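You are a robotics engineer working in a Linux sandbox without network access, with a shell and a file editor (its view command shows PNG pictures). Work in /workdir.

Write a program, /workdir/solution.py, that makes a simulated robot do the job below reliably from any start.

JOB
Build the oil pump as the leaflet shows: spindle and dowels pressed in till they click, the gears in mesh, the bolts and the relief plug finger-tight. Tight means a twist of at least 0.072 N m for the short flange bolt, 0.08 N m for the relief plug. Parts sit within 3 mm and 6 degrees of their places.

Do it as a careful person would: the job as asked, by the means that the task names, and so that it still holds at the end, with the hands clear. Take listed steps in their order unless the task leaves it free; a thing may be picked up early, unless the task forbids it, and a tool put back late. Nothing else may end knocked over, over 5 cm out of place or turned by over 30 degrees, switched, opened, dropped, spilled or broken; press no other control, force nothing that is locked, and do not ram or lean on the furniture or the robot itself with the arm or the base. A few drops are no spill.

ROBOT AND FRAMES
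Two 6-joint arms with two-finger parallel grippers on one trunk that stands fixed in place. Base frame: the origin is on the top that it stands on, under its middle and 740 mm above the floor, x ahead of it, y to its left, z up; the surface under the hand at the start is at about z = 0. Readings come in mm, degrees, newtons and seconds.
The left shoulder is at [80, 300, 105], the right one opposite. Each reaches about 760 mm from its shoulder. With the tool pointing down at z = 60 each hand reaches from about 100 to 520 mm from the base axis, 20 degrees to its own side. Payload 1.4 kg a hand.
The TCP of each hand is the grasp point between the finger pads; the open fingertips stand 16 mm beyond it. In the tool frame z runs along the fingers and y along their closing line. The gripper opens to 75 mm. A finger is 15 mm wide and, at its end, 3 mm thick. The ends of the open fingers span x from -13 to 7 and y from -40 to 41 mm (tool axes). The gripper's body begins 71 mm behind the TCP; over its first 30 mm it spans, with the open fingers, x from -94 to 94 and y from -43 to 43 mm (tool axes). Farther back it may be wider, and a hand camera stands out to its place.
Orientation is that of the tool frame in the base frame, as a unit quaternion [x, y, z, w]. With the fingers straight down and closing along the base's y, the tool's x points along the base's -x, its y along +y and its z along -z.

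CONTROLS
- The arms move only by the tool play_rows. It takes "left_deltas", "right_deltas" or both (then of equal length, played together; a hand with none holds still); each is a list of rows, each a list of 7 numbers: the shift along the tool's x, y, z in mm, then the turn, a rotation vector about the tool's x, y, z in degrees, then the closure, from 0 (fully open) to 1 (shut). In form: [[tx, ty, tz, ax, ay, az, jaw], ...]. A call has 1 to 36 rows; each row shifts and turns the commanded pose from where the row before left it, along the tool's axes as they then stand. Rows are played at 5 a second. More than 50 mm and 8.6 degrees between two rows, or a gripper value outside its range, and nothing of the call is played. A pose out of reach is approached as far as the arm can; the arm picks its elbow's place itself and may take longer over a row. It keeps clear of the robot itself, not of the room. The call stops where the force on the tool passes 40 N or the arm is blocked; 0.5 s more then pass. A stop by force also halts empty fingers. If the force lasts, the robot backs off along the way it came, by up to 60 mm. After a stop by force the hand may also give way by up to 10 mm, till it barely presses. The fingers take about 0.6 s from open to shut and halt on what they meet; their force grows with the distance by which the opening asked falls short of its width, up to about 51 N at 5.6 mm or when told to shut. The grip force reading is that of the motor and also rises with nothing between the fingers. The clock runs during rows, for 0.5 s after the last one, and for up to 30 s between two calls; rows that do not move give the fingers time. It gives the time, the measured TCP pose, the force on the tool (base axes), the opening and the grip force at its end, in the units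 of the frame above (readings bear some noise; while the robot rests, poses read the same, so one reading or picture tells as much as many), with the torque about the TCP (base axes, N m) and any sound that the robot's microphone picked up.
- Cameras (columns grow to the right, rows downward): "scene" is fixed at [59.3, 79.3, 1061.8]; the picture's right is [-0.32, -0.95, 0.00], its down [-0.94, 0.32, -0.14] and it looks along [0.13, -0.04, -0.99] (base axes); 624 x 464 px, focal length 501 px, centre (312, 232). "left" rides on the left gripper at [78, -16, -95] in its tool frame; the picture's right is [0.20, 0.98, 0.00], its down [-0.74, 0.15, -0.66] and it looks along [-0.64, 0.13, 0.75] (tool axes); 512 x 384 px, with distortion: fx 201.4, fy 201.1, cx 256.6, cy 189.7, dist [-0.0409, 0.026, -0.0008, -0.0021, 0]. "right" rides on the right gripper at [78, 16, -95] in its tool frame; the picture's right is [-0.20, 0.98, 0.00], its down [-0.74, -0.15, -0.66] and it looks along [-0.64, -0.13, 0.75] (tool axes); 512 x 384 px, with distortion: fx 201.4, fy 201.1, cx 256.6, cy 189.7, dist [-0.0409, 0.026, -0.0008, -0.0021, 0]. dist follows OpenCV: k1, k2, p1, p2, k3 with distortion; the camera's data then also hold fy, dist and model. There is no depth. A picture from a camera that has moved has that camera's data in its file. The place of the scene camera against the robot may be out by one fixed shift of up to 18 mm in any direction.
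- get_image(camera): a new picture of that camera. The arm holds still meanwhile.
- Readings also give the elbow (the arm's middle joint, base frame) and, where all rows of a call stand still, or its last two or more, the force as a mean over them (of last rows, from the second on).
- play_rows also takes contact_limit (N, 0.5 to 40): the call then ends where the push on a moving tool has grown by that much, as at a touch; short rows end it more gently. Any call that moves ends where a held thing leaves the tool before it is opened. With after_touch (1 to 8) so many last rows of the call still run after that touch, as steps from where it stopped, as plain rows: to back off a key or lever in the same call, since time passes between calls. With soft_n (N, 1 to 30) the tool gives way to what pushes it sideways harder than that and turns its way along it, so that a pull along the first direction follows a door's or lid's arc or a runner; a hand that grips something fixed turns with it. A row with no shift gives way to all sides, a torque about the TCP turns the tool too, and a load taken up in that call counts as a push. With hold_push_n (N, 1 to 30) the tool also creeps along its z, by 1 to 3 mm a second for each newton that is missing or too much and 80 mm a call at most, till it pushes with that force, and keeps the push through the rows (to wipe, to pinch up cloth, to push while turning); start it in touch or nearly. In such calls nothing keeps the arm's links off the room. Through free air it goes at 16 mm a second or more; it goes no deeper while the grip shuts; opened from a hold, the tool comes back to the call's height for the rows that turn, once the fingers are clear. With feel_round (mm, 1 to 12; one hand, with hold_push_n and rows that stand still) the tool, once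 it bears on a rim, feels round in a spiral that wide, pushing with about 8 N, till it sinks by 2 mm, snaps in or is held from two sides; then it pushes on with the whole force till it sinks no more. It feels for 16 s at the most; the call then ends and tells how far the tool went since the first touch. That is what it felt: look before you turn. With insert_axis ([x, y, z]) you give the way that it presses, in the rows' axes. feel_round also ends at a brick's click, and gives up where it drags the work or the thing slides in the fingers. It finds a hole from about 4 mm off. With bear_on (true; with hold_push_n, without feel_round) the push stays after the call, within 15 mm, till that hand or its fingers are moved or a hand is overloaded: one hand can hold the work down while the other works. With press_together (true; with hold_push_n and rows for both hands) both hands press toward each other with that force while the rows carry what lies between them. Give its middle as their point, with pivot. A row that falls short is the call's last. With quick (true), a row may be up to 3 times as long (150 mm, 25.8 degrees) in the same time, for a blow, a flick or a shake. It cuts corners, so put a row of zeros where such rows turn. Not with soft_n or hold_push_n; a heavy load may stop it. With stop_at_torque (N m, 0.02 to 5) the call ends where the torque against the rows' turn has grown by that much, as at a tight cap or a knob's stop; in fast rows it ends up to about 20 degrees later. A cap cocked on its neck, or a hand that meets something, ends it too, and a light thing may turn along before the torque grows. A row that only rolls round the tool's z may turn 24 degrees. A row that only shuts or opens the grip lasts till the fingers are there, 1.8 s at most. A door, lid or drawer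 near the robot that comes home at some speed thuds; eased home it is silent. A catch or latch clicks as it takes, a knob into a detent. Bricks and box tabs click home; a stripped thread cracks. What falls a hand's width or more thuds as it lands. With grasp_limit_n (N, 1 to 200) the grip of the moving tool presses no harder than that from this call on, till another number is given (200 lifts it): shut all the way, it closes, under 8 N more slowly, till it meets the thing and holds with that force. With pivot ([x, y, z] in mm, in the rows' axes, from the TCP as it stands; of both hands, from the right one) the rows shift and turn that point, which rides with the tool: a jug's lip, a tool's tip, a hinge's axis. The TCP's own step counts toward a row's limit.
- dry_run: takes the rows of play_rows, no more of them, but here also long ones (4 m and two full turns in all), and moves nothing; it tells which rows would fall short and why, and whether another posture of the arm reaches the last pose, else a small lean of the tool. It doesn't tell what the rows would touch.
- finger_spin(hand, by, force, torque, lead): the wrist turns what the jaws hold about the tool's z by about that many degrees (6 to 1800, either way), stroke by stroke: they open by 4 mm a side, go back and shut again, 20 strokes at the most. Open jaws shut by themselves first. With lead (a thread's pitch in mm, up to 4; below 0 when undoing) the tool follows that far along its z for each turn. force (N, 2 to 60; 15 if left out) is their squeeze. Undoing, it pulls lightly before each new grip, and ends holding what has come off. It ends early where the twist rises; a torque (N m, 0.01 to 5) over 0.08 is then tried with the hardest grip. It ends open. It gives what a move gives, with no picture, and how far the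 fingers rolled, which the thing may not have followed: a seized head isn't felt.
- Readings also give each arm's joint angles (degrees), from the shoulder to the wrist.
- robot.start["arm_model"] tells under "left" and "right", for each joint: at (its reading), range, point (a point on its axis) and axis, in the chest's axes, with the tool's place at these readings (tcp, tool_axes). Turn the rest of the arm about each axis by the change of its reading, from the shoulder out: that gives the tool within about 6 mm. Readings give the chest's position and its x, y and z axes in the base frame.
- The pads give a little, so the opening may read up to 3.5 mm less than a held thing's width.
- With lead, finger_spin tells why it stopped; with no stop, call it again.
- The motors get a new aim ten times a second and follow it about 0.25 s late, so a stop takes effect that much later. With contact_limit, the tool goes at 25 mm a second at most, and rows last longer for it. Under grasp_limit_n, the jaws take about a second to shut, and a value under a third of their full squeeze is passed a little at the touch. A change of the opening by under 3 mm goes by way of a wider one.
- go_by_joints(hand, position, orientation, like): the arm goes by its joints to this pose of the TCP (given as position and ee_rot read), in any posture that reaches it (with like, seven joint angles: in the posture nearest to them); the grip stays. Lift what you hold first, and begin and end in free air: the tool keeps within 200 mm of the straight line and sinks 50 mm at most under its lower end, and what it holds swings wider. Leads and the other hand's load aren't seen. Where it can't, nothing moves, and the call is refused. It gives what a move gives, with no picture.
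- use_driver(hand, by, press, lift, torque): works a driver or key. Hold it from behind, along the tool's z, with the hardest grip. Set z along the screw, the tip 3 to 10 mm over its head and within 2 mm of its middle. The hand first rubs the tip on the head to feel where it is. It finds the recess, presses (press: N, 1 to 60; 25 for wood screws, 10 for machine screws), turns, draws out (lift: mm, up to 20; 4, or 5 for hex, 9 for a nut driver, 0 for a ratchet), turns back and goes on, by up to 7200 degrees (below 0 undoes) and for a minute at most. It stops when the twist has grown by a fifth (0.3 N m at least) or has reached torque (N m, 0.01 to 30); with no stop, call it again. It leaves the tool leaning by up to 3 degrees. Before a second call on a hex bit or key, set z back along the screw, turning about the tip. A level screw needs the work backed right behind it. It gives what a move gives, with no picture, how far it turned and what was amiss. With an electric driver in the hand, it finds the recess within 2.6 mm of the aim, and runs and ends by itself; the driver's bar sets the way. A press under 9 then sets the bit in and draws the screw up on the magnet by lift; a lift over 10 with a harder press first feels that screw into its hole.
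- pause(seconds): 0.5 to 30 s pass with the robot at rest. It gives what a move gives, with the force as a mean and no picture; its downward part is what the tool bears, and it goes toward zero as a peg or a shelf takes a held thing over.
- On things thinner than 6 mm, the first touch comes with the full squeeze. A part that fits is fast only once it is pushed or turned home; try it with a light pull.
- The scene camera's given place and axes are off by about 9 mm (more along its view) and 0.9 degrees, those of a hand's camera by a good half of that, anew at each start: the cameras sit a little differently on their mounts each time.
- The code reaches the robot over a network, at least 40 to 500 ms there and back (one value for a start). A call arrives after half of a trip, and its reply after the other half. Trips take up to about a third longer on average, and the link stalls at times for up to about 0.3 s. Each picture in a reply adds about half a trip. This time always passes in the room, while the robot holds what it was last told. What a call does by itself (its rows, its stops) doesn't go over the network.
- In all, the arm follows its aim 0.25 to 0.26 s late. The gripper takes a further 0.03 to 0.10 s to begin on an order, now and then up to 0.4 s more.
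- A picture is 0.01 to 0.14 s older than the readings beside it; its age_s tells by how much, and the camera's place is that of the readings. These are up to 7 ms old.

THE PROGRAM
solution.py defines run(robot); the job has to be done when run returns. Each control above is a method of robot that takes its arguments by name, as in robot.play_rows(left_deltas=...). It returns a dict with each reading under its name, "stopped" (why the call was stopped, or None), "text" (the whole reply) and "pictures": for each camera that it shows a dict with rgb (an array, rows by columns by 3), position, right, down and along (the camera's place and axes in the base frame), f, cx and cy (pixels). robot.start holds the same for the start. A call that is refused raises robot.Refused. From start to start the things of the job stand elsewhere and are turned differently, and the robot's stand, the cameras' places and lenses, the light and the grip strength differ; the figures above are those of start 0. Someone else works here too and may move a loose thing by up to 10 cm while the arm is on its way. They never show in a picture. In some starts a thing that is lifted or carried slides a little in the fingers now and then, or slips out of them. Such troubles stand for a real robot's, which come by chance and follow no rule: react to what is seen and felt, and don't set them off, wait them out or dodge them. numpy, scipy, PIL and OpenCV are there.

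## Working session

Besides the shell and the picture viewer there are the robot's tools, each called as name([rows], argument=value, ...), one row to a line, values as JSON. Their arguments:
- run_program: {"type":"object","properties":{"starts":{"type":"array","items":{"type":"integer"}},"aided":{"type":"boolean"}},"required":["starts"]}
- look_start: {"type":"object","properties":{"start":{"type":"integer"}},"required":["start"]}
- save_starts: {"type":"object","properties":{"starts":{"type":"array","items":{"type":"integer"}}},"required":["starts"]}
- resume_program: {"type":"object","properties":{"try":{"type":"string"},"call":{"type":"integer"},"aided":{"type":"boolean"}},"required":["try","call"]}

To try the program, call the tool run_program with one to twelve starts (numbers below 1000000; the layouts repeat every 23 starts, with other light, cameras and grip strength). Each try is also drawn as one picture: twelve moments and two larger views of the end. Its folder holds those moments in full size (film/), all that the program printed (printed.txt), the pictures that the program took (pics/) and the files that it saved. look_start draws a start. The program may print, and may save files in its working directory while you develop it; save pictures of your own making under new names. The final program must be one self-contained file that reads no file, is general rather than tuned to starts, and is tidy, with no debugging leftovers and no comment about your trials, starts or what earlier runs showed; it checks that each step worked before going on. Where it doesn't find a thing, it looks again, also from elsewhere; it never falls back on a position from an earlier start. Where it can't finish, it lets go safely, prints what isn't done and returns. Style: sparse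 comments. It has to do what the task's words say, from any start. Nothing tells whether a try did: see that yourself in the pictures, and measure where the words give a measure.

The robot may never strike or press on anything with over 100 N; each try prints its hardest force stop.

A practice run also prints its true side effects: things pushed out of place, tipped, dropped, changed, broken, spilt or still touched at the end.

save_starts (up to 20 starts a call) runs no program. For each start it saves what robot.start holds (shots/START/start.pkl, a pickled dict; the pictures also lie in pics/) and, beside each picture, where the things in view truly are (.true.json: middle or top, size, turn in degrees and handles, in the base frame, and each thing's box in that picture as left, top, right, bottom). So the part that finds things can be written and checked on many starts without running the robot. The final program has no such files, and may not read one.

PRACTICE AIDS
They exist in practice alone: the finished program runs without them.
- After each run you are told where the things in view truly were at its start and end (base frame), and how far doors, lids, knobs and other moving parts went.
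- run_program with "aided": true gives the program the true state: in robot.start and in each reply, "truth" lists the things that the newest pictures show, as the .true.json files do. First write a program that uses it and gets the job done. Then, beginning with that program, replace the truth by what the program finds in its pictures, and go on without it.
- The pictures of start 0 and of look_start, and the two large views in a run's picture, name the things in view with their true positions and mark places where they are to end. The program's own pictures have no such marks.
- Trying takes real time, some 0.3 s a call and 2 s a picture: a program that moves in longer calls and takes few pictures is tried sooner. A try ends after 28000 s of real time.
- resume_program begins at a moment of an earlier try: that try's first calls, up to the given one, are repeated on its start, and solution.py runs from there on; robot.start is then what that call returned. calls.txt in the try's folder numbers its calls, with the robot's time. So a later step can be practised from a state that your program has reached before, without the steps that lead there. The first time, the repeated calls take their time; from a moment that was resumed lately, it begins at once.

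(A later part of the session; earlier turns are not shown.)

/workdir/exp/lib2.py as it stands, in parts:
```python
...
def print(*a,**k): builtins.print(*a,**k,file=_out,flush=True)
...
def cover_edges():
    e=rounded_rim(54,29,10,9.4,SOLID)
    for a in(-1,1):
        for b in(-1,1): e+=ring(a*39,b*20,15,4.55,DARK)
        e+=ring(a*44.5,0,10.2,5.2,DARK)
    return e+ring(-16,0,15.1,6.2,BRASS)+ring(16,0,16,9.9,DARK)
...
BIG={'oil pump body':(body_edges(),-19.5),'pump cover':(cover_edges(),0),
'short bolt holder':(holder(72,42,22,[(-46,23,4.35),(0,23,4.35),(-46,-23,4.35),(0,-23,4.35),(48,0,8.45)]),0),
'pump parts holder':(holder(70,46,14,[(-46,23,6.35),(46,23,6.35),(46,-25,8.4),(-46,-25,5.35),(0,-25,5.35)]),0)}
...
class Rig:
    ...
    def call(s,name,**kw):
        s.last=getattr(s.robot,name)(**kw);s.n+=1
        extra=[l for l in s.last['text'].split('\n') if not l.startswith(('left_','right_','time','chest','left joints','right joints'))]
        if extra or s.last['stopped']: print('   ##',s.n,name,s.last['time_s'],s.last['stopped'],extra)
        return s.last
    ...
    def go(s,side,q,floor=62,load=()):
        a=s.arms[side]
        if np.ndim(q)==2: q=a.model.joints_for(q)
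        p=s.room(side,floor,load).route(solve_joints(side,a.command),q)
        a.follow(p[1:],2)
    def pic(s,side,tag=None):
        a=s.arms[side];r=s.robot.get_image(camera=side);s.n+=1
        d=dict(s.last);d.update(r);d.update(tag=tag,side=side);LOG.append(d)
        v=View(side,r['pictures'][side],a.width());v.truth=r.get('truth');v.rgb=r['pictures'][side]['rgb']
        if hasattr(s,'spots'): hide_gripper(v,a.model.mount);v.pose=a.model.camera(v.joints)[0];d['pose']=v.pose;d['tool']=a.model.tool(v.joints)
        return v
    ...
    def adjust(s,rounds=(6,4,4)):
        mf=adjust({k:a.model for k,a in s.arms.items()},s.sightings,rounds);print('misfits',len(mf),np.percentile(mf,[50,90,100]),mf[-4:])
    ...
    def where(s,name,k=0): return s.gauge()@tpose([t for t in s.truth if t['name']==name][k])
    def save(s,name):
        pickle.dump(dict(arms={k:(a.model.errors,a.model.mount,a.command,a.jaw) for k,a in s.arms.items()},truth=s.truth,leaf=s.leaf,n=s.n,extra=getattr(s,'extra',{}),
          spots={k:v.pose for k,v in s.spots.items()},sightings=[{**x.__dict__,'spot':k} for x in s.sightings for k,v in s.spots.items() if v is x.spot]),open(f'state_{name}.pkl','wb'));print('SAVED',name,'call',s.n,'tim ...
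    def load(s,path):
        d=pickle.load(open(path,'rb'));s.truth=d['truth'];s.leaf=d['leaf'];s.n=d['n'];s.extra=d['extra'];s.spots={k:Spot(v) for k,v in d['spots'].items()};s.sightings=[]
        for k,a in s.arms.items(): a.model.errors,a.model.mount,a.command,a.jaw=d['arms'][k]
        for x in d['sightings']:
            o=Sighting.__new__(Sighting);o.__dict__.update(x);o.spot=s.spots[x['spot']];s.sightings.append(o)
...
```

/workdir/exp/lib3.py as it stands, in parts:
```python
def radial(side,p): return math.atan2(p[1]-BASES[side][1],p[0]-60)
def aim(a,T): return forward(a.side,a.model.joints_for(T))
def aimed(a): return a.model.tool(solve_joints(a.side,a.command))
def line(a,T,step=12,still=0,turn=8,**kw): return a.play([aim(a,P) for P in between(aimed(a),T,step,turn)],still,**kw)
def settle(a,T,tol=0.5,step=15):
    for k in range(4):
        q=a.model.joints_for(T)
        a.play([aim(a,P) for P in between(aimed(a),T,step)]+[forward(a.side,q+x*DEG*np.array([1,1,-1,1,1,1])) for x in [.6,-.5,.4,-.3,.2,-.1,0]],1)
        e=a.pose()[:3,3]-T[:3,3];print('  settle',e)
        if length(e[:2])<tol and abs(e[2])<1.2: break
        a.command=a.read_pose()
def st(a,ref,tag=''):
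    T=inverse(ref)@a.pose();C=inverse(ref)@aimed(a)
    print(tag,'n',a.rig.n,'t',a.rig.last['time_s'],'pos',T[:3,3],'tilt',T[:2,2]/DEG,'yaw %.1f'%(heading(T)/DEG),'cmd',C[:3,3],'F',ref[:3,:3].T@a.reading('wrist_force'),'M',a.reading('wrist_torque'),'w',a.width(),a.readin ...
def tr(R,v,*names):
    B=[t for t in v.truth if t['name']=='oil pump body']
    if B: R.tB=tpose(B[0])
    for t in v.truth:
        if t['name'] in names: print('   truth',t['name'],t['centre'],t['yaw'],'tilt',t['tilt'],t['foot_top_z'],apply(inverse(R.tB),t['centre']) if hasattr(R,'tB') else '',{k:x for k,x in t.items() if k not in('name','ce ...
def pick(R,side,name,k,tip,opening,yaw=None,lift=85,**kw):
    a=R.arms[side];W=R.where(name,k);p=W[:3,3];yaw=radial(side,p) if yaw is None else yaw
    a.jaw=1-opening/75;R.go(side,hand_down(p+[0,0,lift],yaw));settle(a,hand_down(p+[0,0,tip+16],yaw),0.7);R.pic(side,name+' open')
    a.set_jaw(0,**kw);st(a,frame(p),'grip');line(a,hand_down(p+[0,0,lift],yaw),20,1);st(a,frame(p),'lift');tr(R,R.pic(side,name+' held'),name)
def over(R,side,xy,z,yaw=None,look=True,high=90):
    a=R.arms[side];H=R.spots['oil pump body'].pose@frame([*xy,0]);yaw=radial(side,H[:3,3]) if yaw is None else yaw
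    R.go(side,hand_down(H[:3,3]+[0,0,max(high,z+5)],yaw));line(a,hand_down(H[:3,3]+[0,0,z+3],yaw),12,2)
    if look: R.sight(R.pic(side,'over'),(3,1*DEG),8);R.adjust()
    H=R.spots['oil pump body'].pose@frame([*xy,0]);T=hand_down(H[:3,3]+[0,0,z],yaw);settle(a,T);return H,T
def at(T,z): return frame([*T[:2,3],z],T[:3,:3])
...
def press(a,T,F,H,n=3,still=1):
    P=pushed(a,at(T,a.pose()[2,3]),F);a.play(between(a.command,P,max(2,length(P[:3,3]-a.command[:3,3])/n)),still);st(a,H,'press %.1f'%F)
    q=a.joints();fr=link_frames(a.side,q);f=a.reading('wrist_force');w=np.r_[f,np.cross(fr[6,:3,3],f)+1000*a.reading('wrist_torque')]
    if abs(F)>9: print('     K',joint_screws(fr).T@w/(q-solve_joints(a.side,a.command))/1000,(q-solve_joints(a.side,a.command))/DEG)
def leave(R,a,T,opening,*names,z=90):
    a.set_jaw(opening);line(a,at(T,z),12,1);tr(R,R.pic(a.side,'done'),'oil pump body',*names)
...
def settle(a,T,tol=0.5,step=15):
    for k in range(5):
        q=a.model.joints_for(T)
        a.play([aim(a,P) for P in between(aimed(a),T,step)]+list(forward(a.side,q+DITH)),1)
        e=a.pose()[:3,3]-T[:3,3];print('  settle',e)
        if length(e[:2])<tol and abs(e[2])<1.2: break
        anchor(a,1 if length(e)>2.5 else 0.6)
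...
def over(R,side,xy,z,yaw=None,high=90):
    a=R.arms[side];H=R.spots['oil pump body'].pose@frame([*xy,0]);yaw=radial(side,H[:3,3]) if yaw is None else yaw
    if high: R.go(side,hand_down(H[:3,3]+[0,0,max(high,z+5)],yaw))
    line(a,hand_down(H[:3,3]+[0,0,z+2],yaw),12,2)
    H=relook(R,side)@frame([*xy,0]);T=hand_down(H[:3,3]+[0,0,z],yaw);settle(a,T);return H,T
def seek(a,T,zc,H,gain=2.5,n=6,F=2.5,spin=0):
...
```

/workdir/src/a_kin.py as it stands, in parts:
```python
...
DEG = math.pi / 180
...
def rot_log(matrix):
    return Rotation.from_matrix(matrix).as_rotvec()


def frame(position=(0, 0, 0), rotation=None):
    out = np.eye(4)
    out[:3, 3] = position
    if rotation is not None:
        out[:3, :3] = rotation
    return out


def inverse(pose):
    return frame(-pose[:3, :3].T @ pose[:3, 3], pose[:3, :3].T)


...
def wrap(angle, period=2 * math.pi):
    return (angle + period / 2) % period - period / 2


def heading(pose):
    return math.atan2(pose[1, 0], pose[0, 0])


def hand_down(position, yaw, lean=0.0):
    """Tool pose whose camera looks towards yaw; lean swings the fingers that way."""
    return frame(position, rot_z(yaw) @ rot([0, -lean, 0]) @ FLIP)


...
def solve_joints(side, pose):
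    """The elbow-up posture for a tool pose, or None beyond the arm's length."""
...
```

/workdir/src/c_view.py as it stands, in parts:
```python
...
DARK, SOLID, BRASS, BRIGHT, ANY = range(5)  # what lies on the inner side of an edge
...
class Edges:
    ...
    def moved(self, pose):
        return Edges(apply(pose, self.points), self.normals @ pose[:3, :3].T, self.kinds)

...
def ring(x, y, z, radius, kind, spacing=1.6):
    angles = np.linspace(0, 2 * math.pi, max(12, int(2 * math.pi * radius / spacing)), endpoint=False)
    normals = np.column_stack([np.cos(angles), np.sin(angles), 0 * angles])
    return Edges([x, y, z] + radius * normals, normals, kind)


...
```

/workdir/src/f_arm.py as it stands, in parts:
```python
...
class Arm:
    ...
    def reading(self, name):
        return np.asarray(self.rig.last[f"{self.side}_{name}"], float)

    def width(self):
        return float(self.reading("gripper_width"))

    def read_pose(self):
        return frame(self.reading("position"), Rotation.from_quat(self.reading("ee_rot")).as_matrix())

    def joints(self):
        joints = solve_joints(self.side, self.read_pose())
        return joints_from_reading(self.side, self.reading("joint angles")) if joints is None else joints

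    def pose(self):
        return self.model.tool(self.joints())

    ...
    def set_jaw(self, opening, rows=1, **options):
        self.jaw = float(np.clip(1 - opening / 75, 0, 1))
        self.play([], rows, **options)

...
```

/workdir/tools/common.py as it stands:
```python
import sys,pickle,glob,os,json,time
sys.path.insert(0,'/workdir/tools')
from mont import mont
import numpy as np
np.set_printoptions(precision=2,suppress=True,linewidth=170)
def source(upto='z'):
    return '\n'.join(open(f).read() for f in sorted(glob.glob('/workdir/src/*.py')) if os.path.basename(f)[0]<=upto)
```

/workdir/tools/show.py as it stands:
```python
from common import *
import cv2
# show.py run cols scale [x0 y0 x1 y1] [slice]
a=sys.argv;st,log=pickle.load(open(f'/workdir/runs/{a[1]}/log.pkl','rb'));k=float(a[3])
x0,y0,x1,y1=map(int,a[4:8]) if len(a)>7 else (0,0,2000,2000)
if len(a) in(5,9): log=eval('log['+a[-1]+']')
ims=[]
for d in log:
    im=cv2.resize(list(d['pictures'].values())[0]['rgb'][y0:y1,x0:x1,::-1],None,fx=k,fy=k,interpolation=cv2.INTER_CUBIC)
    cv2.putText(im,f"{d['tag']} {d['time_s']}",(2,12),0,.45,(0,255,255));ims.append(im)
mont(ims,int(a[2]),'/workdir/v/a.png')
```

resume_program(try="014_start0", call=202, aided=true)

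```text
start 0: the program ran to its end; ended at 650 s after 34 calls; force stops 0; side effects: none; picture: runs/015_start0/film.png
truly, at the start (base frame, mm): oil pump body middle [286.0, 61.0, 25.0], turned 56.0 degrees; idler gear middle [399.0, 70.0, 10.0], turned -169.0 degrees; drive gear middle [109.0, 110.0, 28.0], turned -106.0 degrees; pump cover middle [393.0, -125.0, 8.0], turned -35.0 degrees; relief plunger middle [294.0, 165.0, 9.0], turned 41.0 degrees; idler spindle middle [360.0, 287.0, 20.0], turned -42.0 degrees; dowel middle [413.0, 274.0, 12.0], turned -38.0 degrees; short flange bolt middle [425.0, -298.0, 18.0], turned 163.0 degrees; short flange bolt middle [101.0, -105.0, 18.0], turned -94.0 degrees; short flange bolt middle [166.0, -62.0, 18.0], turned -35.0 degrees; short flange bolt middle [416.0, -41.0, 18.0], turned -70.0 degrees; relief plug middle [283.0, -67.0, 18.0], turned 83.0 degrees; pump parts holder middle [270.0, 280.0, 7.0], turned -90.0 degrees; short bolt holder middle [265.0, -190.0, 11.0], turned -90.0 degrees; leaflet middle [581.0, 59.0, 133.0], turned -87.0 degrees; red bench bin middle [690.0, 530.0, 38.0], turned -88.0 degrees
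truly, at the end (base frame, mm): oil pump body middle [286.0, 62.0, 25.0], turned 56.0 degrees; idler gear middle [266.0, 32.0, 24.0], turned -80.0 degrees; drive gear middle [284.0, 59.0, 32.0], turned -87.0 degrees; pump cover middle [275.0, 46.0, 42.0], turned 56.0 degrees; relief plunger middle [294.0, 165.0, 9.0], turned 41.0 degrees; idler spindle middle [266.0, 33.0, 23.0], turned -91.0 degrees; dowel middle [250.0, 9.0, 35.0], turned -111.0 degrees; dowel middle [300.0, 83.0, 35.0], turned -75.0 degrees; short flange bolt middle [425.0, -298.0, 18.0], turned 163.0 degrees; short flange bolt middle [101.0, -105.0, 18.0], turned -94.0 degrees; short flange bolt middle [270.0, 3.0, 44.0], turned 167.0 degrees; short flange bolt middle [416.0, -41.0, 18.0], turned -70.0 degrees; relief plug middle [283.0, -67.0, 18.0], turned 83.0 degrees; short bolt holder middle [265.0, -190.0, 11.0], turned -90.0 degrees; pump parts holder middle [270.0, 280.0, 7.0], turned -90.0 degrees; leaflet middle [581.0, 59.0, 133.0], turned -87.0 degrees
```

```bash
cd /workdir && r=$(ls runs | tail -1); cat runs/$r/out.txt | grep -v "\[0.0, 36.0\]" | sed 's/  */ /g'; python tools/show.py $r 5 2 175 110 335 260
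```

```text
 settle [-1.55 1.52 3.52]
 settle [ 1.05 -0.14 -0.11]
 settle [ 1.15 0.33 -0.15]
 settle [-0.04 0.26 0.47]
grip n 209 t 334.0 pos [-0.04 0.26 45.97] tilt [ 0.1 -0.11] yaw -125.3 cmd [-0. -0. 45.5] F [-0.3 -0.4 0.5] M [ 0.01 -0.01 0. ] w 12.0 50.7
lift n 210 t 335.7 pos [ -0.33 -0.97 108.51] tilt [-0. -0.42] yaw -125.4 cmd [ -0. -0. 110.] F [0.8 1.4 0.2] M [ 0. -0.02 -0.02] w 12.0 51.1
 truth short flange bolt [165.0, -62.0, 80.0] -35.0 tilt 1 [62.0, 98.0] [-150.4 33.94 80. ] {}
misfits 28 [ 1.79 5.76 26.08] [13.66 4.69 0.29 26.08]
body moved [ 2.53 -0.17] direct [-1.09 -0.04 38.83] [-0.39 -0.27 -0.08]
 settle [-0.63 0.17 -0.57]
 settle [ 0.35 -0.44 -0.66]
 settle [ 0.04 -0.14 0.63]
 n 217 t 346.7 pos [-0.09 -0.11 98.63] tilt [-0.08 0.19] yaw 178.1 cmd [ 0. -0. 98.] F [-1.44 -0.36 -0.3 ] M [0. 0.01 0.01] w 12.0 50.6
SAVED b call 217 time 346.7
touch n 218 t 348.6 pos [ 0.34 -0.27 90.71] tilt [-0.08 0.19] yaw 178.2 cmd [ 0. -0. 88.67] F [1.05 0.58 0.1 ] M [-0.04 0.01 -0.02] w 12.0 51.1
wiggle n 219 t 351.9 pos [-0.26 0.23 85.92] tilt [-0.12 0.35] yaw 178.1 cmd [-0.07 -0.14 85.23] F [ 0.25 -0.91 0.4 ] M [-0.04 0. 0. ] w 12.0 50.6
 n 220 t 352.9 pos [ 0.13 0.37 85.71] tilt [-0.02 0.29] yaw 178.1 cmd [ 0. -0. 84.17] F [-1.11 0.22 -1.4 ] M [0.01 0.03 0. ] w 12.0 50.7
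 n 221 t 354.4 pos [ 0.01 0.7 80.11] tilt [-0.02 0.29] yaw 178.1 cmd [ 0. -0. 78.17] F [0.19 0.61 0.2 ] M [-0.01 0.02 -0.01] w 12.0 51.2
 n 222 t 355.9 pos [ 0.62 0.82 75.28] tilt [-0.02 0.29] yaw 178.1 cmd [ 0. -0. 72.17] F [ 0.25 -0.19 0.1 ] M [ 0.01 0.01 -0.02] w 12.0 51.4
 n 223 t 357.4 pos [ 0.19 0.35 69.39] tilt [0.09 0.23] yaw 178.1 cmd [ 0. -0. 66.17] F [ 1.89 -0.3 1.9 ] M [-0.08 0.07 -0.03] w 12.0 51.2
 truth short flange bolt [271.0, 2.0, 50.0] -35.0 tilt 0 [32.0, 67.0] [-38.99 -20.1 50. ] {}
press 5.0 n 225 t 359.1 pos [ 0.08 0.52 69.1 ] tilt [0.19 0.18] yaw 178.0 cmd [-1.28 -0.44 57.52] F [0.64 0.31 3.8 ] M [ 0.01 -0.02 0.04] w 12.0 50.9
press 2.0 n 226 t 360.6 pos [ 0.05 0.02 69.4 ] tilt [0.09 0.23] yaw 178.0 cmd [-0.46 -0.18 64.34] F [-1.53 1.75 2.4 ] M [ 0.04 -0.06 0.01] w 12.0 50.6
SAVED b2 call 226 time 360.6
 ## 227 finger_spin 429.0 None ['fingers rolled: 360.0', 'strokes: 6']
 n 227 t 429.0 pos [ 0.81 4.41 66.96] tilt [-0.52 -0.15] yaw 122.0 cmd [-0.46 -0.18 64.34] F [-0.17 -0.11 1.1 ] M [0.02 0. 0.04] w 74.8 0.1
 truth oil pump body [286.0, 62.0, 25.0] 56.0 tilt 0 [0.0, 50.0] [19.5 0. 25. ] {}
 truth short flange bolt [270.0, 2.0, 48.0] -32.0 tilt 0 [31.0, 66.0] [-39.19 -20.29 48. ] {}
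 ## 229 finger_spin 470.1 None ['fingers rolled: 360.0', 'strokes: 3']
 n 229 t 470.1 pos [ 0.74 3.07 65.91] tilt [-0.25 -0.77] yaw 123.4 cmd [-0.46 -0.18 64.34] F [-1.22 0.39 -0.8 ] M [ 0. -0.01 0.01] w 61.2 0.1
 truth oil pump body [286.0, 62.0, 25.0] 56.0 tilt 0 [0.0, 50.0] [19.5 0. 25. ] {}
 truth short flange bolt [269.0, 2.0, 47.0] -30.0 tilt 0 [29.0, 65.0] [-39.75 -19.46 47. ] {}
 ## 231 finger_spin 538.6 None ['fingers rolled: 158.0', 'strokes: 3']
 n 231 t 538.6 pos [ 2.25 3.31 64.5 ] tilt [-0.71 -0.71] yaw 77.0 cmd [-0.46 -0.18 64.34] F [-0.22 -0.75 0.1 ] M [ 0.06 -0.02 -0.04] w 75.2 0.0
 truth oil pump body [286.0, 62.0, 25.0] 56.0 tilt 0 [0.0, 50.0] [19.5 0. 25. ] {}
 truth short flange bolt [269.0, 3.0, 47.0] 172.0 tilt 0 [29.0, 64.0] [-38.92 -18.9 47. ] {}
 ## 233 finger_spin 589.5 None ['fingers rolled: 360.0', 'strokes: 3']
 n 233 t 589.5 pos [ 1.88 2.61 63.73] tilt [-0.31 -0.97] yaw 78.6 cmd [-0.46 -0.18 64.34] F [ 0.83 -0.17 0. ] M [ 0.02 0. -0.01] w 74.8 0.0
 truth oil pump body [286.0, 62.0, 25.0] 56.0 tilt 0 [0.0, 50.0] [19.5 0. 25. ] {}
 truth short flange bolt [270.0, 3.0, 45.0] 166.0 tilt 0 [28.0, 63.0] [-38.36 -19.73 45. ] {}
 ## 235 finger_spin 649.3 None ['fingers rolled: 360.0', 'strokes: 3']
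 n 235 t 649.3 pos [ 2.39 1.67 63.01] tilt [-0.95 -1.31] yaw 80.4 cmd [-0.46 -0.18 64.34] F [ 0.75 -0.22 0.9 ] M [-0.01 0. 0.02] w 75.2 0.0
 truth oil pump body [286.0, 62.0, 25.0] 56.0 tilt 0 [0.0, 50.0] [19.5 0. 25. ] {}
 truth short flange bolt [270.0, 3.0, 44.0] 167.0 tilt 0 [26.0, 62.0] [-38.36 -19.73 44. ] {}
real 530.3209300041199
```

View /workdir/v/a.png

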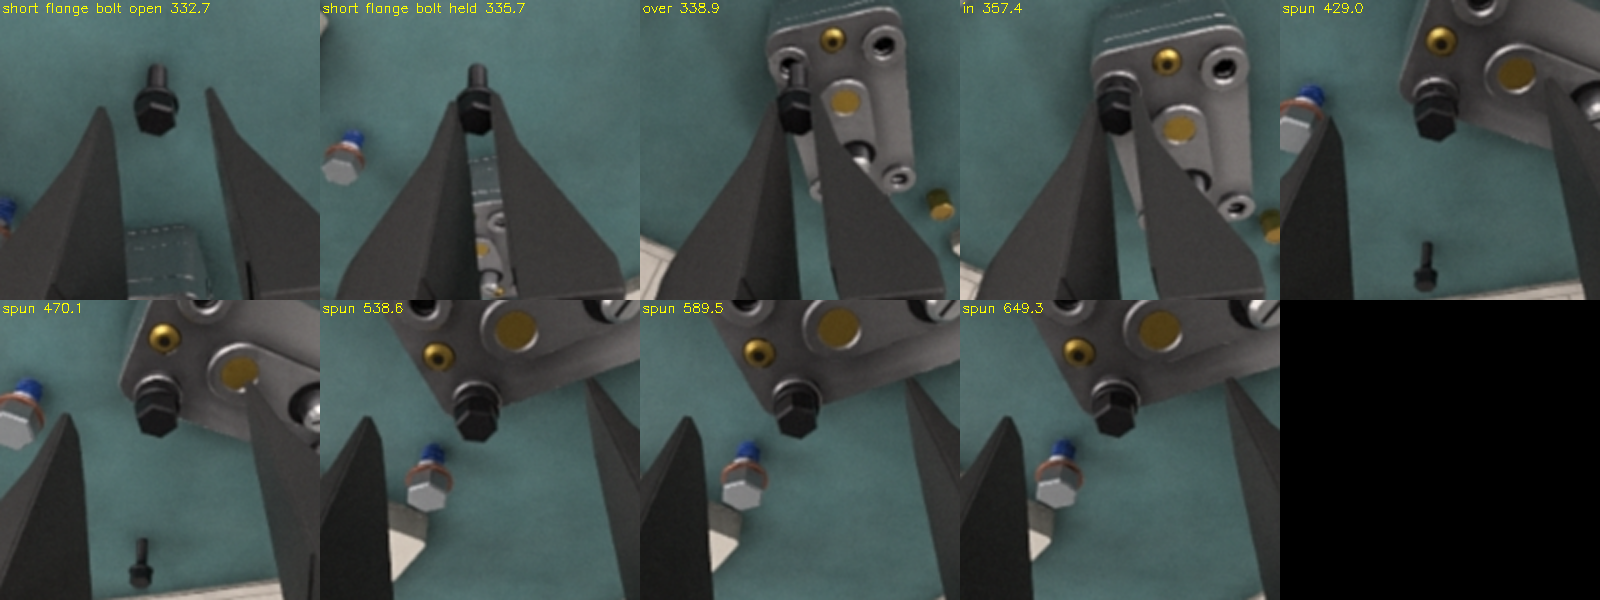

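```bash
cd /workdir
cat >> exp/lib3.py <<'E'
def hexyaw(R,side,name,k):
    W=R.where(name,k);r=radial(side,W[:3,3]);return r+wrap(heading(W)-90*DEG-r,60*DEG)
def script(a,steps,**kw):
    rows=[]
    for C,j in steps:
        C=a.command if C is None else C;d=inverse(a.command)@C;a.command=C;a.jaw=j
        rows.append([float(x) for x in np.round([*d[:3,3],*rot_log(d[:3,:3])/DEG,j],5)])
    return a.rig.call('play_rows',**{a.side+'_deltas':rows},**kw)
def arc(a,p,y0,y1,z0,z1,step,j):
    n=math.ceil(abs(y1-y0)/(step*DEG)-1e-6);return [(aim(a,hand_down([*p[:2],z0+(z1-z0)*s],y0+(y1-y0)*s)),j) for s in np.arange(1,n+1)/n]
E
cat > exp/e10.py <<'E'
def main(R):
    R.load('/workdir/runs/015_start0/state_b2.pkl');a=R.arms['right'];N='short flange bolt'
    p=a.pose()[:3,3].copy();H=frame([*p[:2],0]);y=heading(a.pose())+math.pi;z=p[2]+0.5;jo=1-28/75
    script(a,arc(a,p,y,y-90*DEG,z-3,z-3,15,1),quick=True,grasp_limit_n=15);st(a,H)
    lo,hi=y-90*DEG,y+90*DEG
    for k in range(10):
        sp=15 if k<5 else 22.5
        script(a,[(aim(a,hand_down([*p[:2],z],lo)),jo),(None,jo)]+arc(a,p,lo,hi,z,z,sp,jo),quick=True);st(a,H,'back')
        script(a,[(None,1)]+arc(a,p,hi,lo,z-2,z-2.6,sp,1),quick=True,**({'stop_at_torque':0.1} if k==9 else {}));z-=0.625;st(a,H,'turn')
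        if k%3==0: tr(R,R.pic('right','spun'),N,'oil pump body')
    R.save('b3');tight=0
    for k in range(4):
        script(a,[(aim(a,hand_down([*p[:2],z],lo)),jo),(None,jo)]+arc(a,p,lo,hi,z,z,18,jo)+[(None,jo),(None,1)],quick=True);st(a,H,'back')
        for i in range(9):
            script(a,arc(a,p,hi-i*20*DEG,hi-(i+1)*20*DEG,z-1,z-1,7,1));m=a.reading('wrist_torque')[2];print('   ',k,i,m,a.width(),(a.joints()-solve_joints('right',a.command))[5]/DEG)
            if m>0.09: tight+=1;tr(R,R.pic('right','spun'),N,'oil pump body')
            if tight>3: return
        z-=0.625;tr(R,R.pic('right','spun'),N,'oil pump body')
E
tools/mk lib3 e10
```

```text
(no output)
```

resume_program(try="015_start0", call=226, aided=true)

```text
start 0: the program ran to its end; ended at 504 s after 70 calls; force stops 0; side effects: none; picture: runs/016_start0/film.png
truly, at the start (base frame, mm): oil pump body middle [286.0, 61.0, 25.0], turned 56.0 degrees; idler gear middle [399.0, 70.0, 10.0], turned -169.0 degrees; drive gear middle [109.0, 110.0, 28.0], turned -106.0 degrees; pump cover middle [393.0, -125.0, 8.0], turned -35.0 degrees; relief plunger middle [294.0, 165.0, 9.0], turned 41.0 degrees; idler spindle middle [360.0, 287.0, 20.0], turned -42.0 degrees; dowel middle [413.0, 274.0, 12.0], turned -38.0 degrees; short flange bolt middle [425.0, -298.0, 18.0], turned 163.0 degrees; short flange bolt middle [101.0, -105.0, 18.0], turned -94.0 degrees; short flange bolt middle [166.0, -62.0, 18.0], turned -35.0 degrees; short flange bolt middle [416.0, -41.0, 18.0], turned -70.0 degrees; relief plug middle [283.0, -67.0, 18.0], turned 83.0 degrees; pump parts holder middle [270.0, 280.0, 7.0], turned -90.0 degrees; short bolt holder middle [265.0, -190.0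, 11.0], turned -90.0 degrees; leaflet middle [581.0, 59.0, 133.0], turned -87.0 degrees; red bench bin middle [690.0, 530.0, 38.0], turned -88.0 degrees
truly, at the end (base frame, mm): oil pump body middle [285.0, 62.0, 25.0], turned 55.0 degrees; drive gear middle [283.0, 59.0, 32.0], turned -88.0 degrees; pump cover middle [274.0, 46.0, 42.0], turned 55.0 degrees; relief plunger middle [294.0, 165.0, 9.0], turned 41.0 degrees; dowel middle [249.0, 9.0, 35.0], turned -112.0 degrees; dowel middle [299.0, 82.0, 35.0], turned -76.0 degrees; short flange bolt middle [425.0, -298.0, 18.0], turned 163.0 degrees; short flange bolt middle [101.0, -105.0, 18.0], turned -94.0 degrees; short flange bolt middle [268.0, 2.0, 42.0], turned -49.0 degrees; short flange bolt middle [416.0, -41.0, 18.0], turned -70.0 degrees; relief plug middle [283.0, -67.0, 18.0], turned 83.0 degrees; short bolt holder middle [265.0, -190.0, 11.0], turned -90.0 degrees; pump parts holder middle [270.0, 280.0, 7.0], turned -90.0 degrees; leaflet middle [581.0, 59.0, 133.0], turned -87.0 degrees
```

```bash
cd /workdir && r=$(ls runs | tail -1); cat runs/$r/out.txt | grep -v "\[0.0, 36.0\]" | sed 's/tilt \[[^]]*\]//; s/  */ /g'
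```

```text
 n 227 t 362.5 pos [-0.83 2.13 74.12] yaw 144.9 cmd [ 0. 0. 70.73] F [2.7 3.1 2.6] M [-0.07 0. 0.05] w 12.0 17.5
back n 228 t 365.9 pos [ 0.01 -0.6 74.26] yaw -36.1 cmd [ 0. 0. 73.73] F [1.7 2.5 0. ] M [ 0.02 -0.01 -0.04] w 28.0 0.1
turn n 229 t 370.4 pos [-0.04 1.61 73.61] yaw 144.4 cmd [ 0. 0. 71.13] F [2.4 2.9 2. ] M [-0.08 0.02 0.04] w 12.4 10.8
 truth oil pump body [286.0, 62.0, 25.0] 57.0 tilt 0 [0.0, 50.0] [19.5 0. 25. ] {}
 truth short flange bolt [271.0, 2.0, 49.0] 56.0 tilt 0 [31.0, 66.0] [-38.99 -20.1 49. ] {}
back n 231 t 374.2 pos [ 1.51 -0.31 72.73] yaw -36.2 cmd [ 0. 0. 73.11] F [2.1 3.5 1.2] M [-0.06 -0.01 -0.03] w 28.4 0.0
turn n 232 t 378.7 pos [-1.02 2.12 73.3 ] yaw 144.8 cmd [ 0. 0. 70.51] F [ 0.2 0.9 -0.2] M [ 0.06 -0.03 0.06] w 12.4 10.6
back n 233 t 382.2 pos [-0.26 -0.5 72.85] yaw -35.7 cmd [ 0. 0. 72.48] F [1.5 3.2 0.7] M [-0.05 -0.01 -0.05] w 28.4 0.1
turn n 234 t 386.5 pos [-0.24 1.32 73.02] yaw 144.9 cmd [ 0. 0. 69.88] F [1.4 3.5 1.6] M [0.01 0. 0.03] w 12.0 15.7
back n 235 t 389.9 pos [-0.75 -0.49 72.06] yaw -36.0 cmd [ 0. 0. 71.86] F [1.4 2.3 0.3] M [ 0.01 0.02 -0.05] w 28.0 0.0
turn n 236 t 394.2 pos [-1.3 1.72 71.31] yaw 144.9 cmd [ 0. 0. 69.26] F [2.5 1.6 1.6] M [ 0.01 -0.11 0.01] w 12.4 9.9
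 truth oil pump body [286.0, 61.0, 25.0] 57.0 tilt 0 [0.0, 50.0] [19.5 0. 25. ] {}
 truth short flange bolt [270.0, 1.0, 47.0] -124.0 tilt 0 [29.0, 65.0] [-39.53 -19.26 47. ] {}
back n 238 t 398.0 pos [-0.94 -0.09 71.25] yaw -35.9 cmd [ 0. 0. 71.23] F [ 0.8 0.4 -0.6] M [0.02 0.01 0.01] w 28.4 0.1
turn n 239 t 402.5 pos [-0.62 0.92 71.24] yaw 144.8 cmd [ 0. 0. 68.63] F [-0.3 1.9 2. ] M [ 0.01 -0.03 0.03] w 12.4 10.2
back n 240 t 405.2 pos [-0.44 -0.9 70.27] yaw -35.7 cmd [ 0. 0. 70.61] F [0.8 3.1 0.3] M [-0.01 0.03 -0.03] w 28.4 0.0
turn n 241 t 408.8 pos [-1.69 1.02 70.24] yaw 144.5 cmd [ 0. 0. 68.01] F [1.2 2.5 0.2] M [-0.05 -0.01 0.05] w 12.0 15.1
back n 242 t 411.5 pos [-0.35 -0.8 70.96] yaw -35.9 cmd [ 0. 0. 69.98] F [ 2.1 2.6 -0.2] M [-0.01 0.03 0.01] w 28.0 0.0
turn n 243 t 415.4 pos [-1.89 1.22 70.33] yaw 144.5 cmd [ 0. 0. 67.38] F [-0.2 0.9 0.2] M [-0.03 0.04 0.04] w 12.4 11.3
 truth oil pump body [286.0, 61.0, 25.0] 56.0 tilt 0 [0.0, 50.0] [19.5 0. 25. ] {}
 truth short flange bolt [270.0, 1.0, 45.0] 56.0 tilt 0 [27.0, 63.0] [-39.19 -20.29 45. ] {}
back n 245 t 418.4 pos [-0.75 -0.79 71.17] yaw -35.9 cmd [ 0. 0. 69.36] F [0.8 1. 0.1] M [ 0.01 -0.04 -0.01] w 28.4 0.1
turn n 246 t 422.1 pos [-2. 1.12 71.22] yaw 144.5 cmd [ 0. 0. 66.76] F [2.6 1.5 1.1] M [-0.02 0.04 -0.02] w 12.4 10.4
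back n 247 t 424.9 pos [-1.34 -0.9 70.87] yaw -35.9 cmd [ 0. 0. 68.73] F [2.5 3.2 0.1] M [-0.04 -0.02 -0.05] w 28.4 0.1
turn n 248 t 428.4 pos [-1.81 0.52 70.95] yaw 144.7 cmd [ 0. 0. 66.13] F [0.9 2. 1.2] M [ 0.04 -0.04 0.06] w 12.4 9.9
back n 249 t 431.1 pos [-1.14 -0.99 70.57] yaw -36.0 cmd [ 0. 0. 68.11] F [2.1 2.7 1. ] M [-0.06 -0.02 -0.03] w 28.4 0.1
turn n 250 t 435.4 pos [-2.29 0.63 70.35] yaw 144.8 cmd [ 0. 0. 65.51] F [-1. -0.5 0.4] M [ 0.04 -0.01 -0.01] w 12.4 10.0
 truth oil pump body [285.0, 60.0, 25.0] 56.0 tilt 0 [0.0, 50.0] [19.5 0. 25. ] {}
 truth short flange bolt [269.0, 0.0, 43.0] -124.0 tilt 0 [25.0, 61.0] [-39.19 -20.29 43. ] {}
SAVED b3 call 251 time 435.4
back n 252 t 440.4 pos [-0.93 -0.6 69.95] yaw -35.8 cmd [ 0. 0. 67.48] F [-0.2 -0.2 0.2] M [ 0.03 0.01 -0.02] w 12.4 9.7
 0 0 0.0 12.4 -0.050821753223424124
 0 1 0.0 12.4 0.3727079069524316
 0 2 0.05 12.4 -0.12131948067057659
 0 3 0.01 12.4 0.08785736127535812
 0 4 0.01 12.4 0.31121616042327443
 0 5 0.01 12.4 0.38931261535813844
 0 6 0.03 12.4 0.05076690030992984
 0 7 0.04 12.4 0.5526201081522123
 0 8 -0.01 12.4 0.22750905088268789
 truth oil pump body [285.0, 60.0, 25.0] 56.0 tilt 0 [0.0, 50.0] [19.5 0. 25. ] {}
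 truth short flange bolt [269.0, 0.0, 42.0] 56.0 tilt 0 [25.0, 60.0] [-39.19 -20.29 42. ] {}
back n 263 t 456.8 pos [-0.64 -0.79 70.07] yaw -35.7 cmd [ 0. 0. 66.86] F [ 1.1 -1.2 -0.5] M [-0.04 -0.01 0.02] w 12.4 10.6
 1 0 0.06 12.4 0.19979667441454232
 1 1 0.04 12.4 0.18227404053762442
 1 2 0.01 12.4 0.20373056919220622
 1 3 0.03 12.4 0.1507962816464235
 1 4 0.03 12.4 0.5275619436975992
 1 5 0.05 13.6 0.7847221574744722
 1 6 0.02 13.6 0.7307523732243856
 1 7 0.06 12.4 0.21839567954778555
 1 8 0.1 13.6 0.7251779100363032
 truth oil pump body [285.0, 60.0, 25.0] 55.0 tilt 0 [0.0, 50.0] [19.5 0. 25. ] {}
 truth short flange bolt [268.0, 1.0, 42.0] -47.0 tilt 0 [24.0, 60.0] [-38.58 -19.92 42. ] {}
 truth oil pump body [285.0, 60.0, 25.0] 55.0 tilt 0 [0.0, 50.0] [19.5 0. 25. ] {}
 truth short flange bolt [268.0, 1.0, 42.0] -47.0 tilt 0 [24.0, 60.0] [-38.58 -19.92 42. ] {}
back n 275 t 473.5 pos [-0.64 -1. 70.26] yaw -36.0 cmd [ 0. 0. 66.23] F [0.7 1.2 0.6] M [-0.02 0.05 0.05] w 13.6 13.8
 2 0 0.05 13.6 0.4089121567166775
 2 1 0.04 12.4 0.1281835087435777
 2 2 0.08 12.8 0.702338909415195
 ## 279 play_rows 479.9 stopped in row 3 (right hand): the held thing left the tool; the commanded pose is now the measured one ['stopped in row 3 (right hand): the held thing left the tool; the commanded pose is now the measured one']
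 2 3 0.0 0.0 -0.10401632460060808
 2 4 0.03 0.0 0.14121022874586803
 2 5 0.05 0.0 -0.11521917304847151
 2 6 -0.02 0.0 0.299887202517868
 2 7 -0.01 0.0 -0.05830348314735321
 2 8 0.02 0.0 0.17011051288662174
 truth oil pump body [286.0, 61.0, 25.0] 57.0 tilt 0 [0.0, 50.0] [19.5 0. 25. ] {}
 truth short flange bolt [271.0, 1.0, 42.0] -48.0 tilt 0 [24.0, 60.0] [-38.99 -20.1 42. ] {}
back n 286 t 491.8 pos [ -7.51 -11.33 70.31] yaw -36.1 cmd [ 0. 0. 65.61] F [ 0. 0.3 -0.7] M [-0.01 -0.04 0.02] w 0.0 27.0
 3 0 0.05 0.0 -0.06852559970874034
 3 1 0.06 0.0 0.019200094900541583
 3 2 0.01 0.0 0.18037361750572886
 3 3 0.03 0.0 0.08353940888863048
 3 4 0.0 0.0 0.35393692045723146
 3 5 0.03 0.0 0.04552480269141763
 3 6 0.02 0.0 0.007072201449430995
 3 7 0.02 0.0 0.0400370244720567
 3 8 0.04 0.0 0.22027413959228145
 truth oil pump body [285.0, 62.0, 25.0] 55.0 tilt 0 [0.0, 50.0] [19.5 0. 25. ] {}
 truth short flange bolt [268.0, 2.0, 42.0] -49.0 tilt 0 [24.0, 60.0] [-39.4 -20.49 42. ] {}
real 471.52921962738037
```

```bash
cd /workdir
cat > exp/e11.py <<'E'
def main(R):
    R.load('/workdir/runs/016_start0/state_b3.pkl');a=R.arms['right'];N='short flange bolt'
    R.sightings.pop();R.adjust((100,6,4,4));st(a,frame());R.spots['oil pump body']=R.sightings[-1].spot
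    BIG['oil pump body']=(cover_edges().moved(frame([0,0,34.3]))+ring(78,0,49.5,8.5,DARK),-19.5)
    p=a.pose()[:3,3].copy();lo=heading(a.pose())+math.pi;hi=lo+math.pi;z=70;jo=1-28/75;jc=1-10/75
    script(a,[(None,jo),(None,jo)]+arc(a,p,lo,hi,z,z,22.5,jo),quick=True)
    H,T=over(R,'right',(-39,-20),70,hi,high=0);p=H[:3,3]
    script(a,[(None,jc)]+arc(a,p,hi,lo,z-1,z-1,22.5,jc),quick=True,grasp_limit_n=200,stop_at_torque=0.12);st(a,H,'turn')
    script(a,[(None,jo)]+arc(a,p,lo,hi,z,z,22.5,jo),quick=True);st(a,H,'back')
    script(a,[(None,jc)]+arc(a,p,hi,lo,z-1,z-1,6,jc),stop_at_torque=0.12);st(a,H,'turn');tr(R,R.pic('right','spun'),N,'oil pump body')
    a.command=a.read_pose();a.set_jaw(28);y=heading(a.pose())+math.pi;settle(a,hand_down([*p[:2],69.5],y));a.set_jaw(0)
    for i in range(8):
        script(a,arc(a,p,y-i*1.5*DEG,y-(i+1)*1.5*DEG,68,68,1,1)+[(None,1)]*2);print('   ',i,a.reading('wrist_torque')[2],a.width(),(a.joints()-solve_joints('right',a.command))[5]/DEG,[k for k in R.last if 'mean' in k])
        if i%3==1: tr(R,R.pic('right','spun'),N,'oil pump body')
    a.set_jaw(28);line(a,at(aimed(a),100));R.go('right',np.array([-60,-10,95,80,0,0])*DEG);R.save('t')
    a=R.arms['left'];N='relief plunger';pick(R,'left',N,0,11,40)
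    H,T=over(R,'left',(78,0),80,high=100);seek(a,T,77,H)
    for z in (71,67,63): line(a,at(T,z),2,1);st(a,H)
    tr(R,R.pic('left','in'),N);press(a,T,0,H);leave(R,a,T,30,N);R.go('left',np.array([60,-10,95,80,0,0])*DEG);R.save('p')
    a=R.arms['left'];N='relief plug';pick(R,'left',N,0,29,45,hexyaw(R,'left',N,0)+60*DEG,lift=100)
    H,T=over(R,'left',(78,0),98,high=112);seek(a,T,95,H)
    for z in (86,80,74,68): line(a,at(T,z),2,1);st(a,H)
    tr(R,R.pic('left','in'),N,'relief plunger')
    for F in(4,7,10,4): press(a,T,F,H)
    tr(R,R.pic('left','in'),N,'relief plunger');R.save('p2')
    p=H[:3,3];y=heading(a.pose())+math.pi;z=a.pose()[2,3];jo=1-36/75;jc=1-16/75;lo,hi=y-90*DEG,y+90*DEG
    script(a,arc(a,p,y,lo,z-5,z-5,15,1),quick=True);st(a,H)
    for k in range(14):
        script(a,[(aim(a,hand_down([*p[:2],z],lo)),a.jaw),(None,jo)]+arc(a,p,lo,hi,z,z,22.5,jo),quick=True);st(a,H,'back')
        r=script(a,[(None,jc)]+arc(a,p,hi,lo,z-2,z-2.7,22.5,jc),quick=True,stop_at_torque=0.12);z-=0.75;st(a,H,'turn')
        if k%3==0 or r['stopped']: tr(R,R.pic('left','spun'),N,'oil pump body')
        if r['stopped'] or abs(wrap(heading(a.pose())+math.pi-lo))>0.1: break
E
tools/mk lib3 e11
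```

```text
(no output)
```

resume_program(try="016_start0", call=251, aided=true)

```text
start 0: the program ran to its end; ended at 581 s after 80 calls; force stops 0; side effects: op body is still touched; picture: runs/017_start0/film.png
truly, at the start (base frame, mm): oil pump body middle [286.0, 61.0, 25.0], turned 56.0 degrees; idler gear middle [399.0, 70.0, 10.0], turned -169.0 degrees; drive gear middle [109.0, 110.0, 28.0], turned -106.0 degrees; pump cover middle [393.0, -125.0, 8.0], turned -35.0 degrees; relief plunger middle [294.0, 165.0, 9.0], turned 41.0 degrees; idler spindle middle [360.0, 287.0, 20.0], turned -42.0 degrees; dowel middle [413.0, 274.0, 12.0], turned -38.0 degrees; short flange bolt middle [425.0, -298.0, 18.0], turned 163.0 degrees; short flange bolt middle [101.0, -105.0, 18.0], turned -94.0 degrees; short flange bolt middle [166.0, -62.0, 18.0], turned -35.0 degrees; short flange bolt middle [416.0, -41.0, 18.0], turned -70.0 degrees; relief plug middle [283.0, -67.0, 18.0], turned 83.0 degrees; pump parts holder middle [270.0, 280.0, 7.0], turned -90.0 degrees; short bolt holder middle [265.0, -190.0, 11.0], turned -90.0 degrees; leaflet middle [581.0, 59.0, 133.0], turned -87.0 degrees; red bench bin middle [690.0, 530.0, 38.0], turned -88.0 degrees
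truly, at the end (base frame, mm): oil pump body middle [375.0, 148.0, 25.0], turned -136.0 degrees; pump cover middle [389.0, 161.0, 42.0], turned -135.0 degrees; short flange bolt middle [425.0, -298.0, 18.0], turned 163.0 degrees; short flange bolt middle [101.0, -105.0, 18.0], turned -94.0 degrees; short flange bolt middle [403.0, 203.0, 42.0], turned 116.0 degrees; short flange bolt middle [416.0, -41.0, 18.0], turned -70.0 degrees; relief plug middle [261.0, -69.0, 10.0], turned 133.0 degrees; pump parts holder middle [270.0, 280.0, 7.0], turned -90.0 degrees; leaflet middle [581.0, 59.0, 133.0], turned -87.0 degrees; short bolt holder middle [265.0, -190.0, 11.0], turned -90.0 degrees
```

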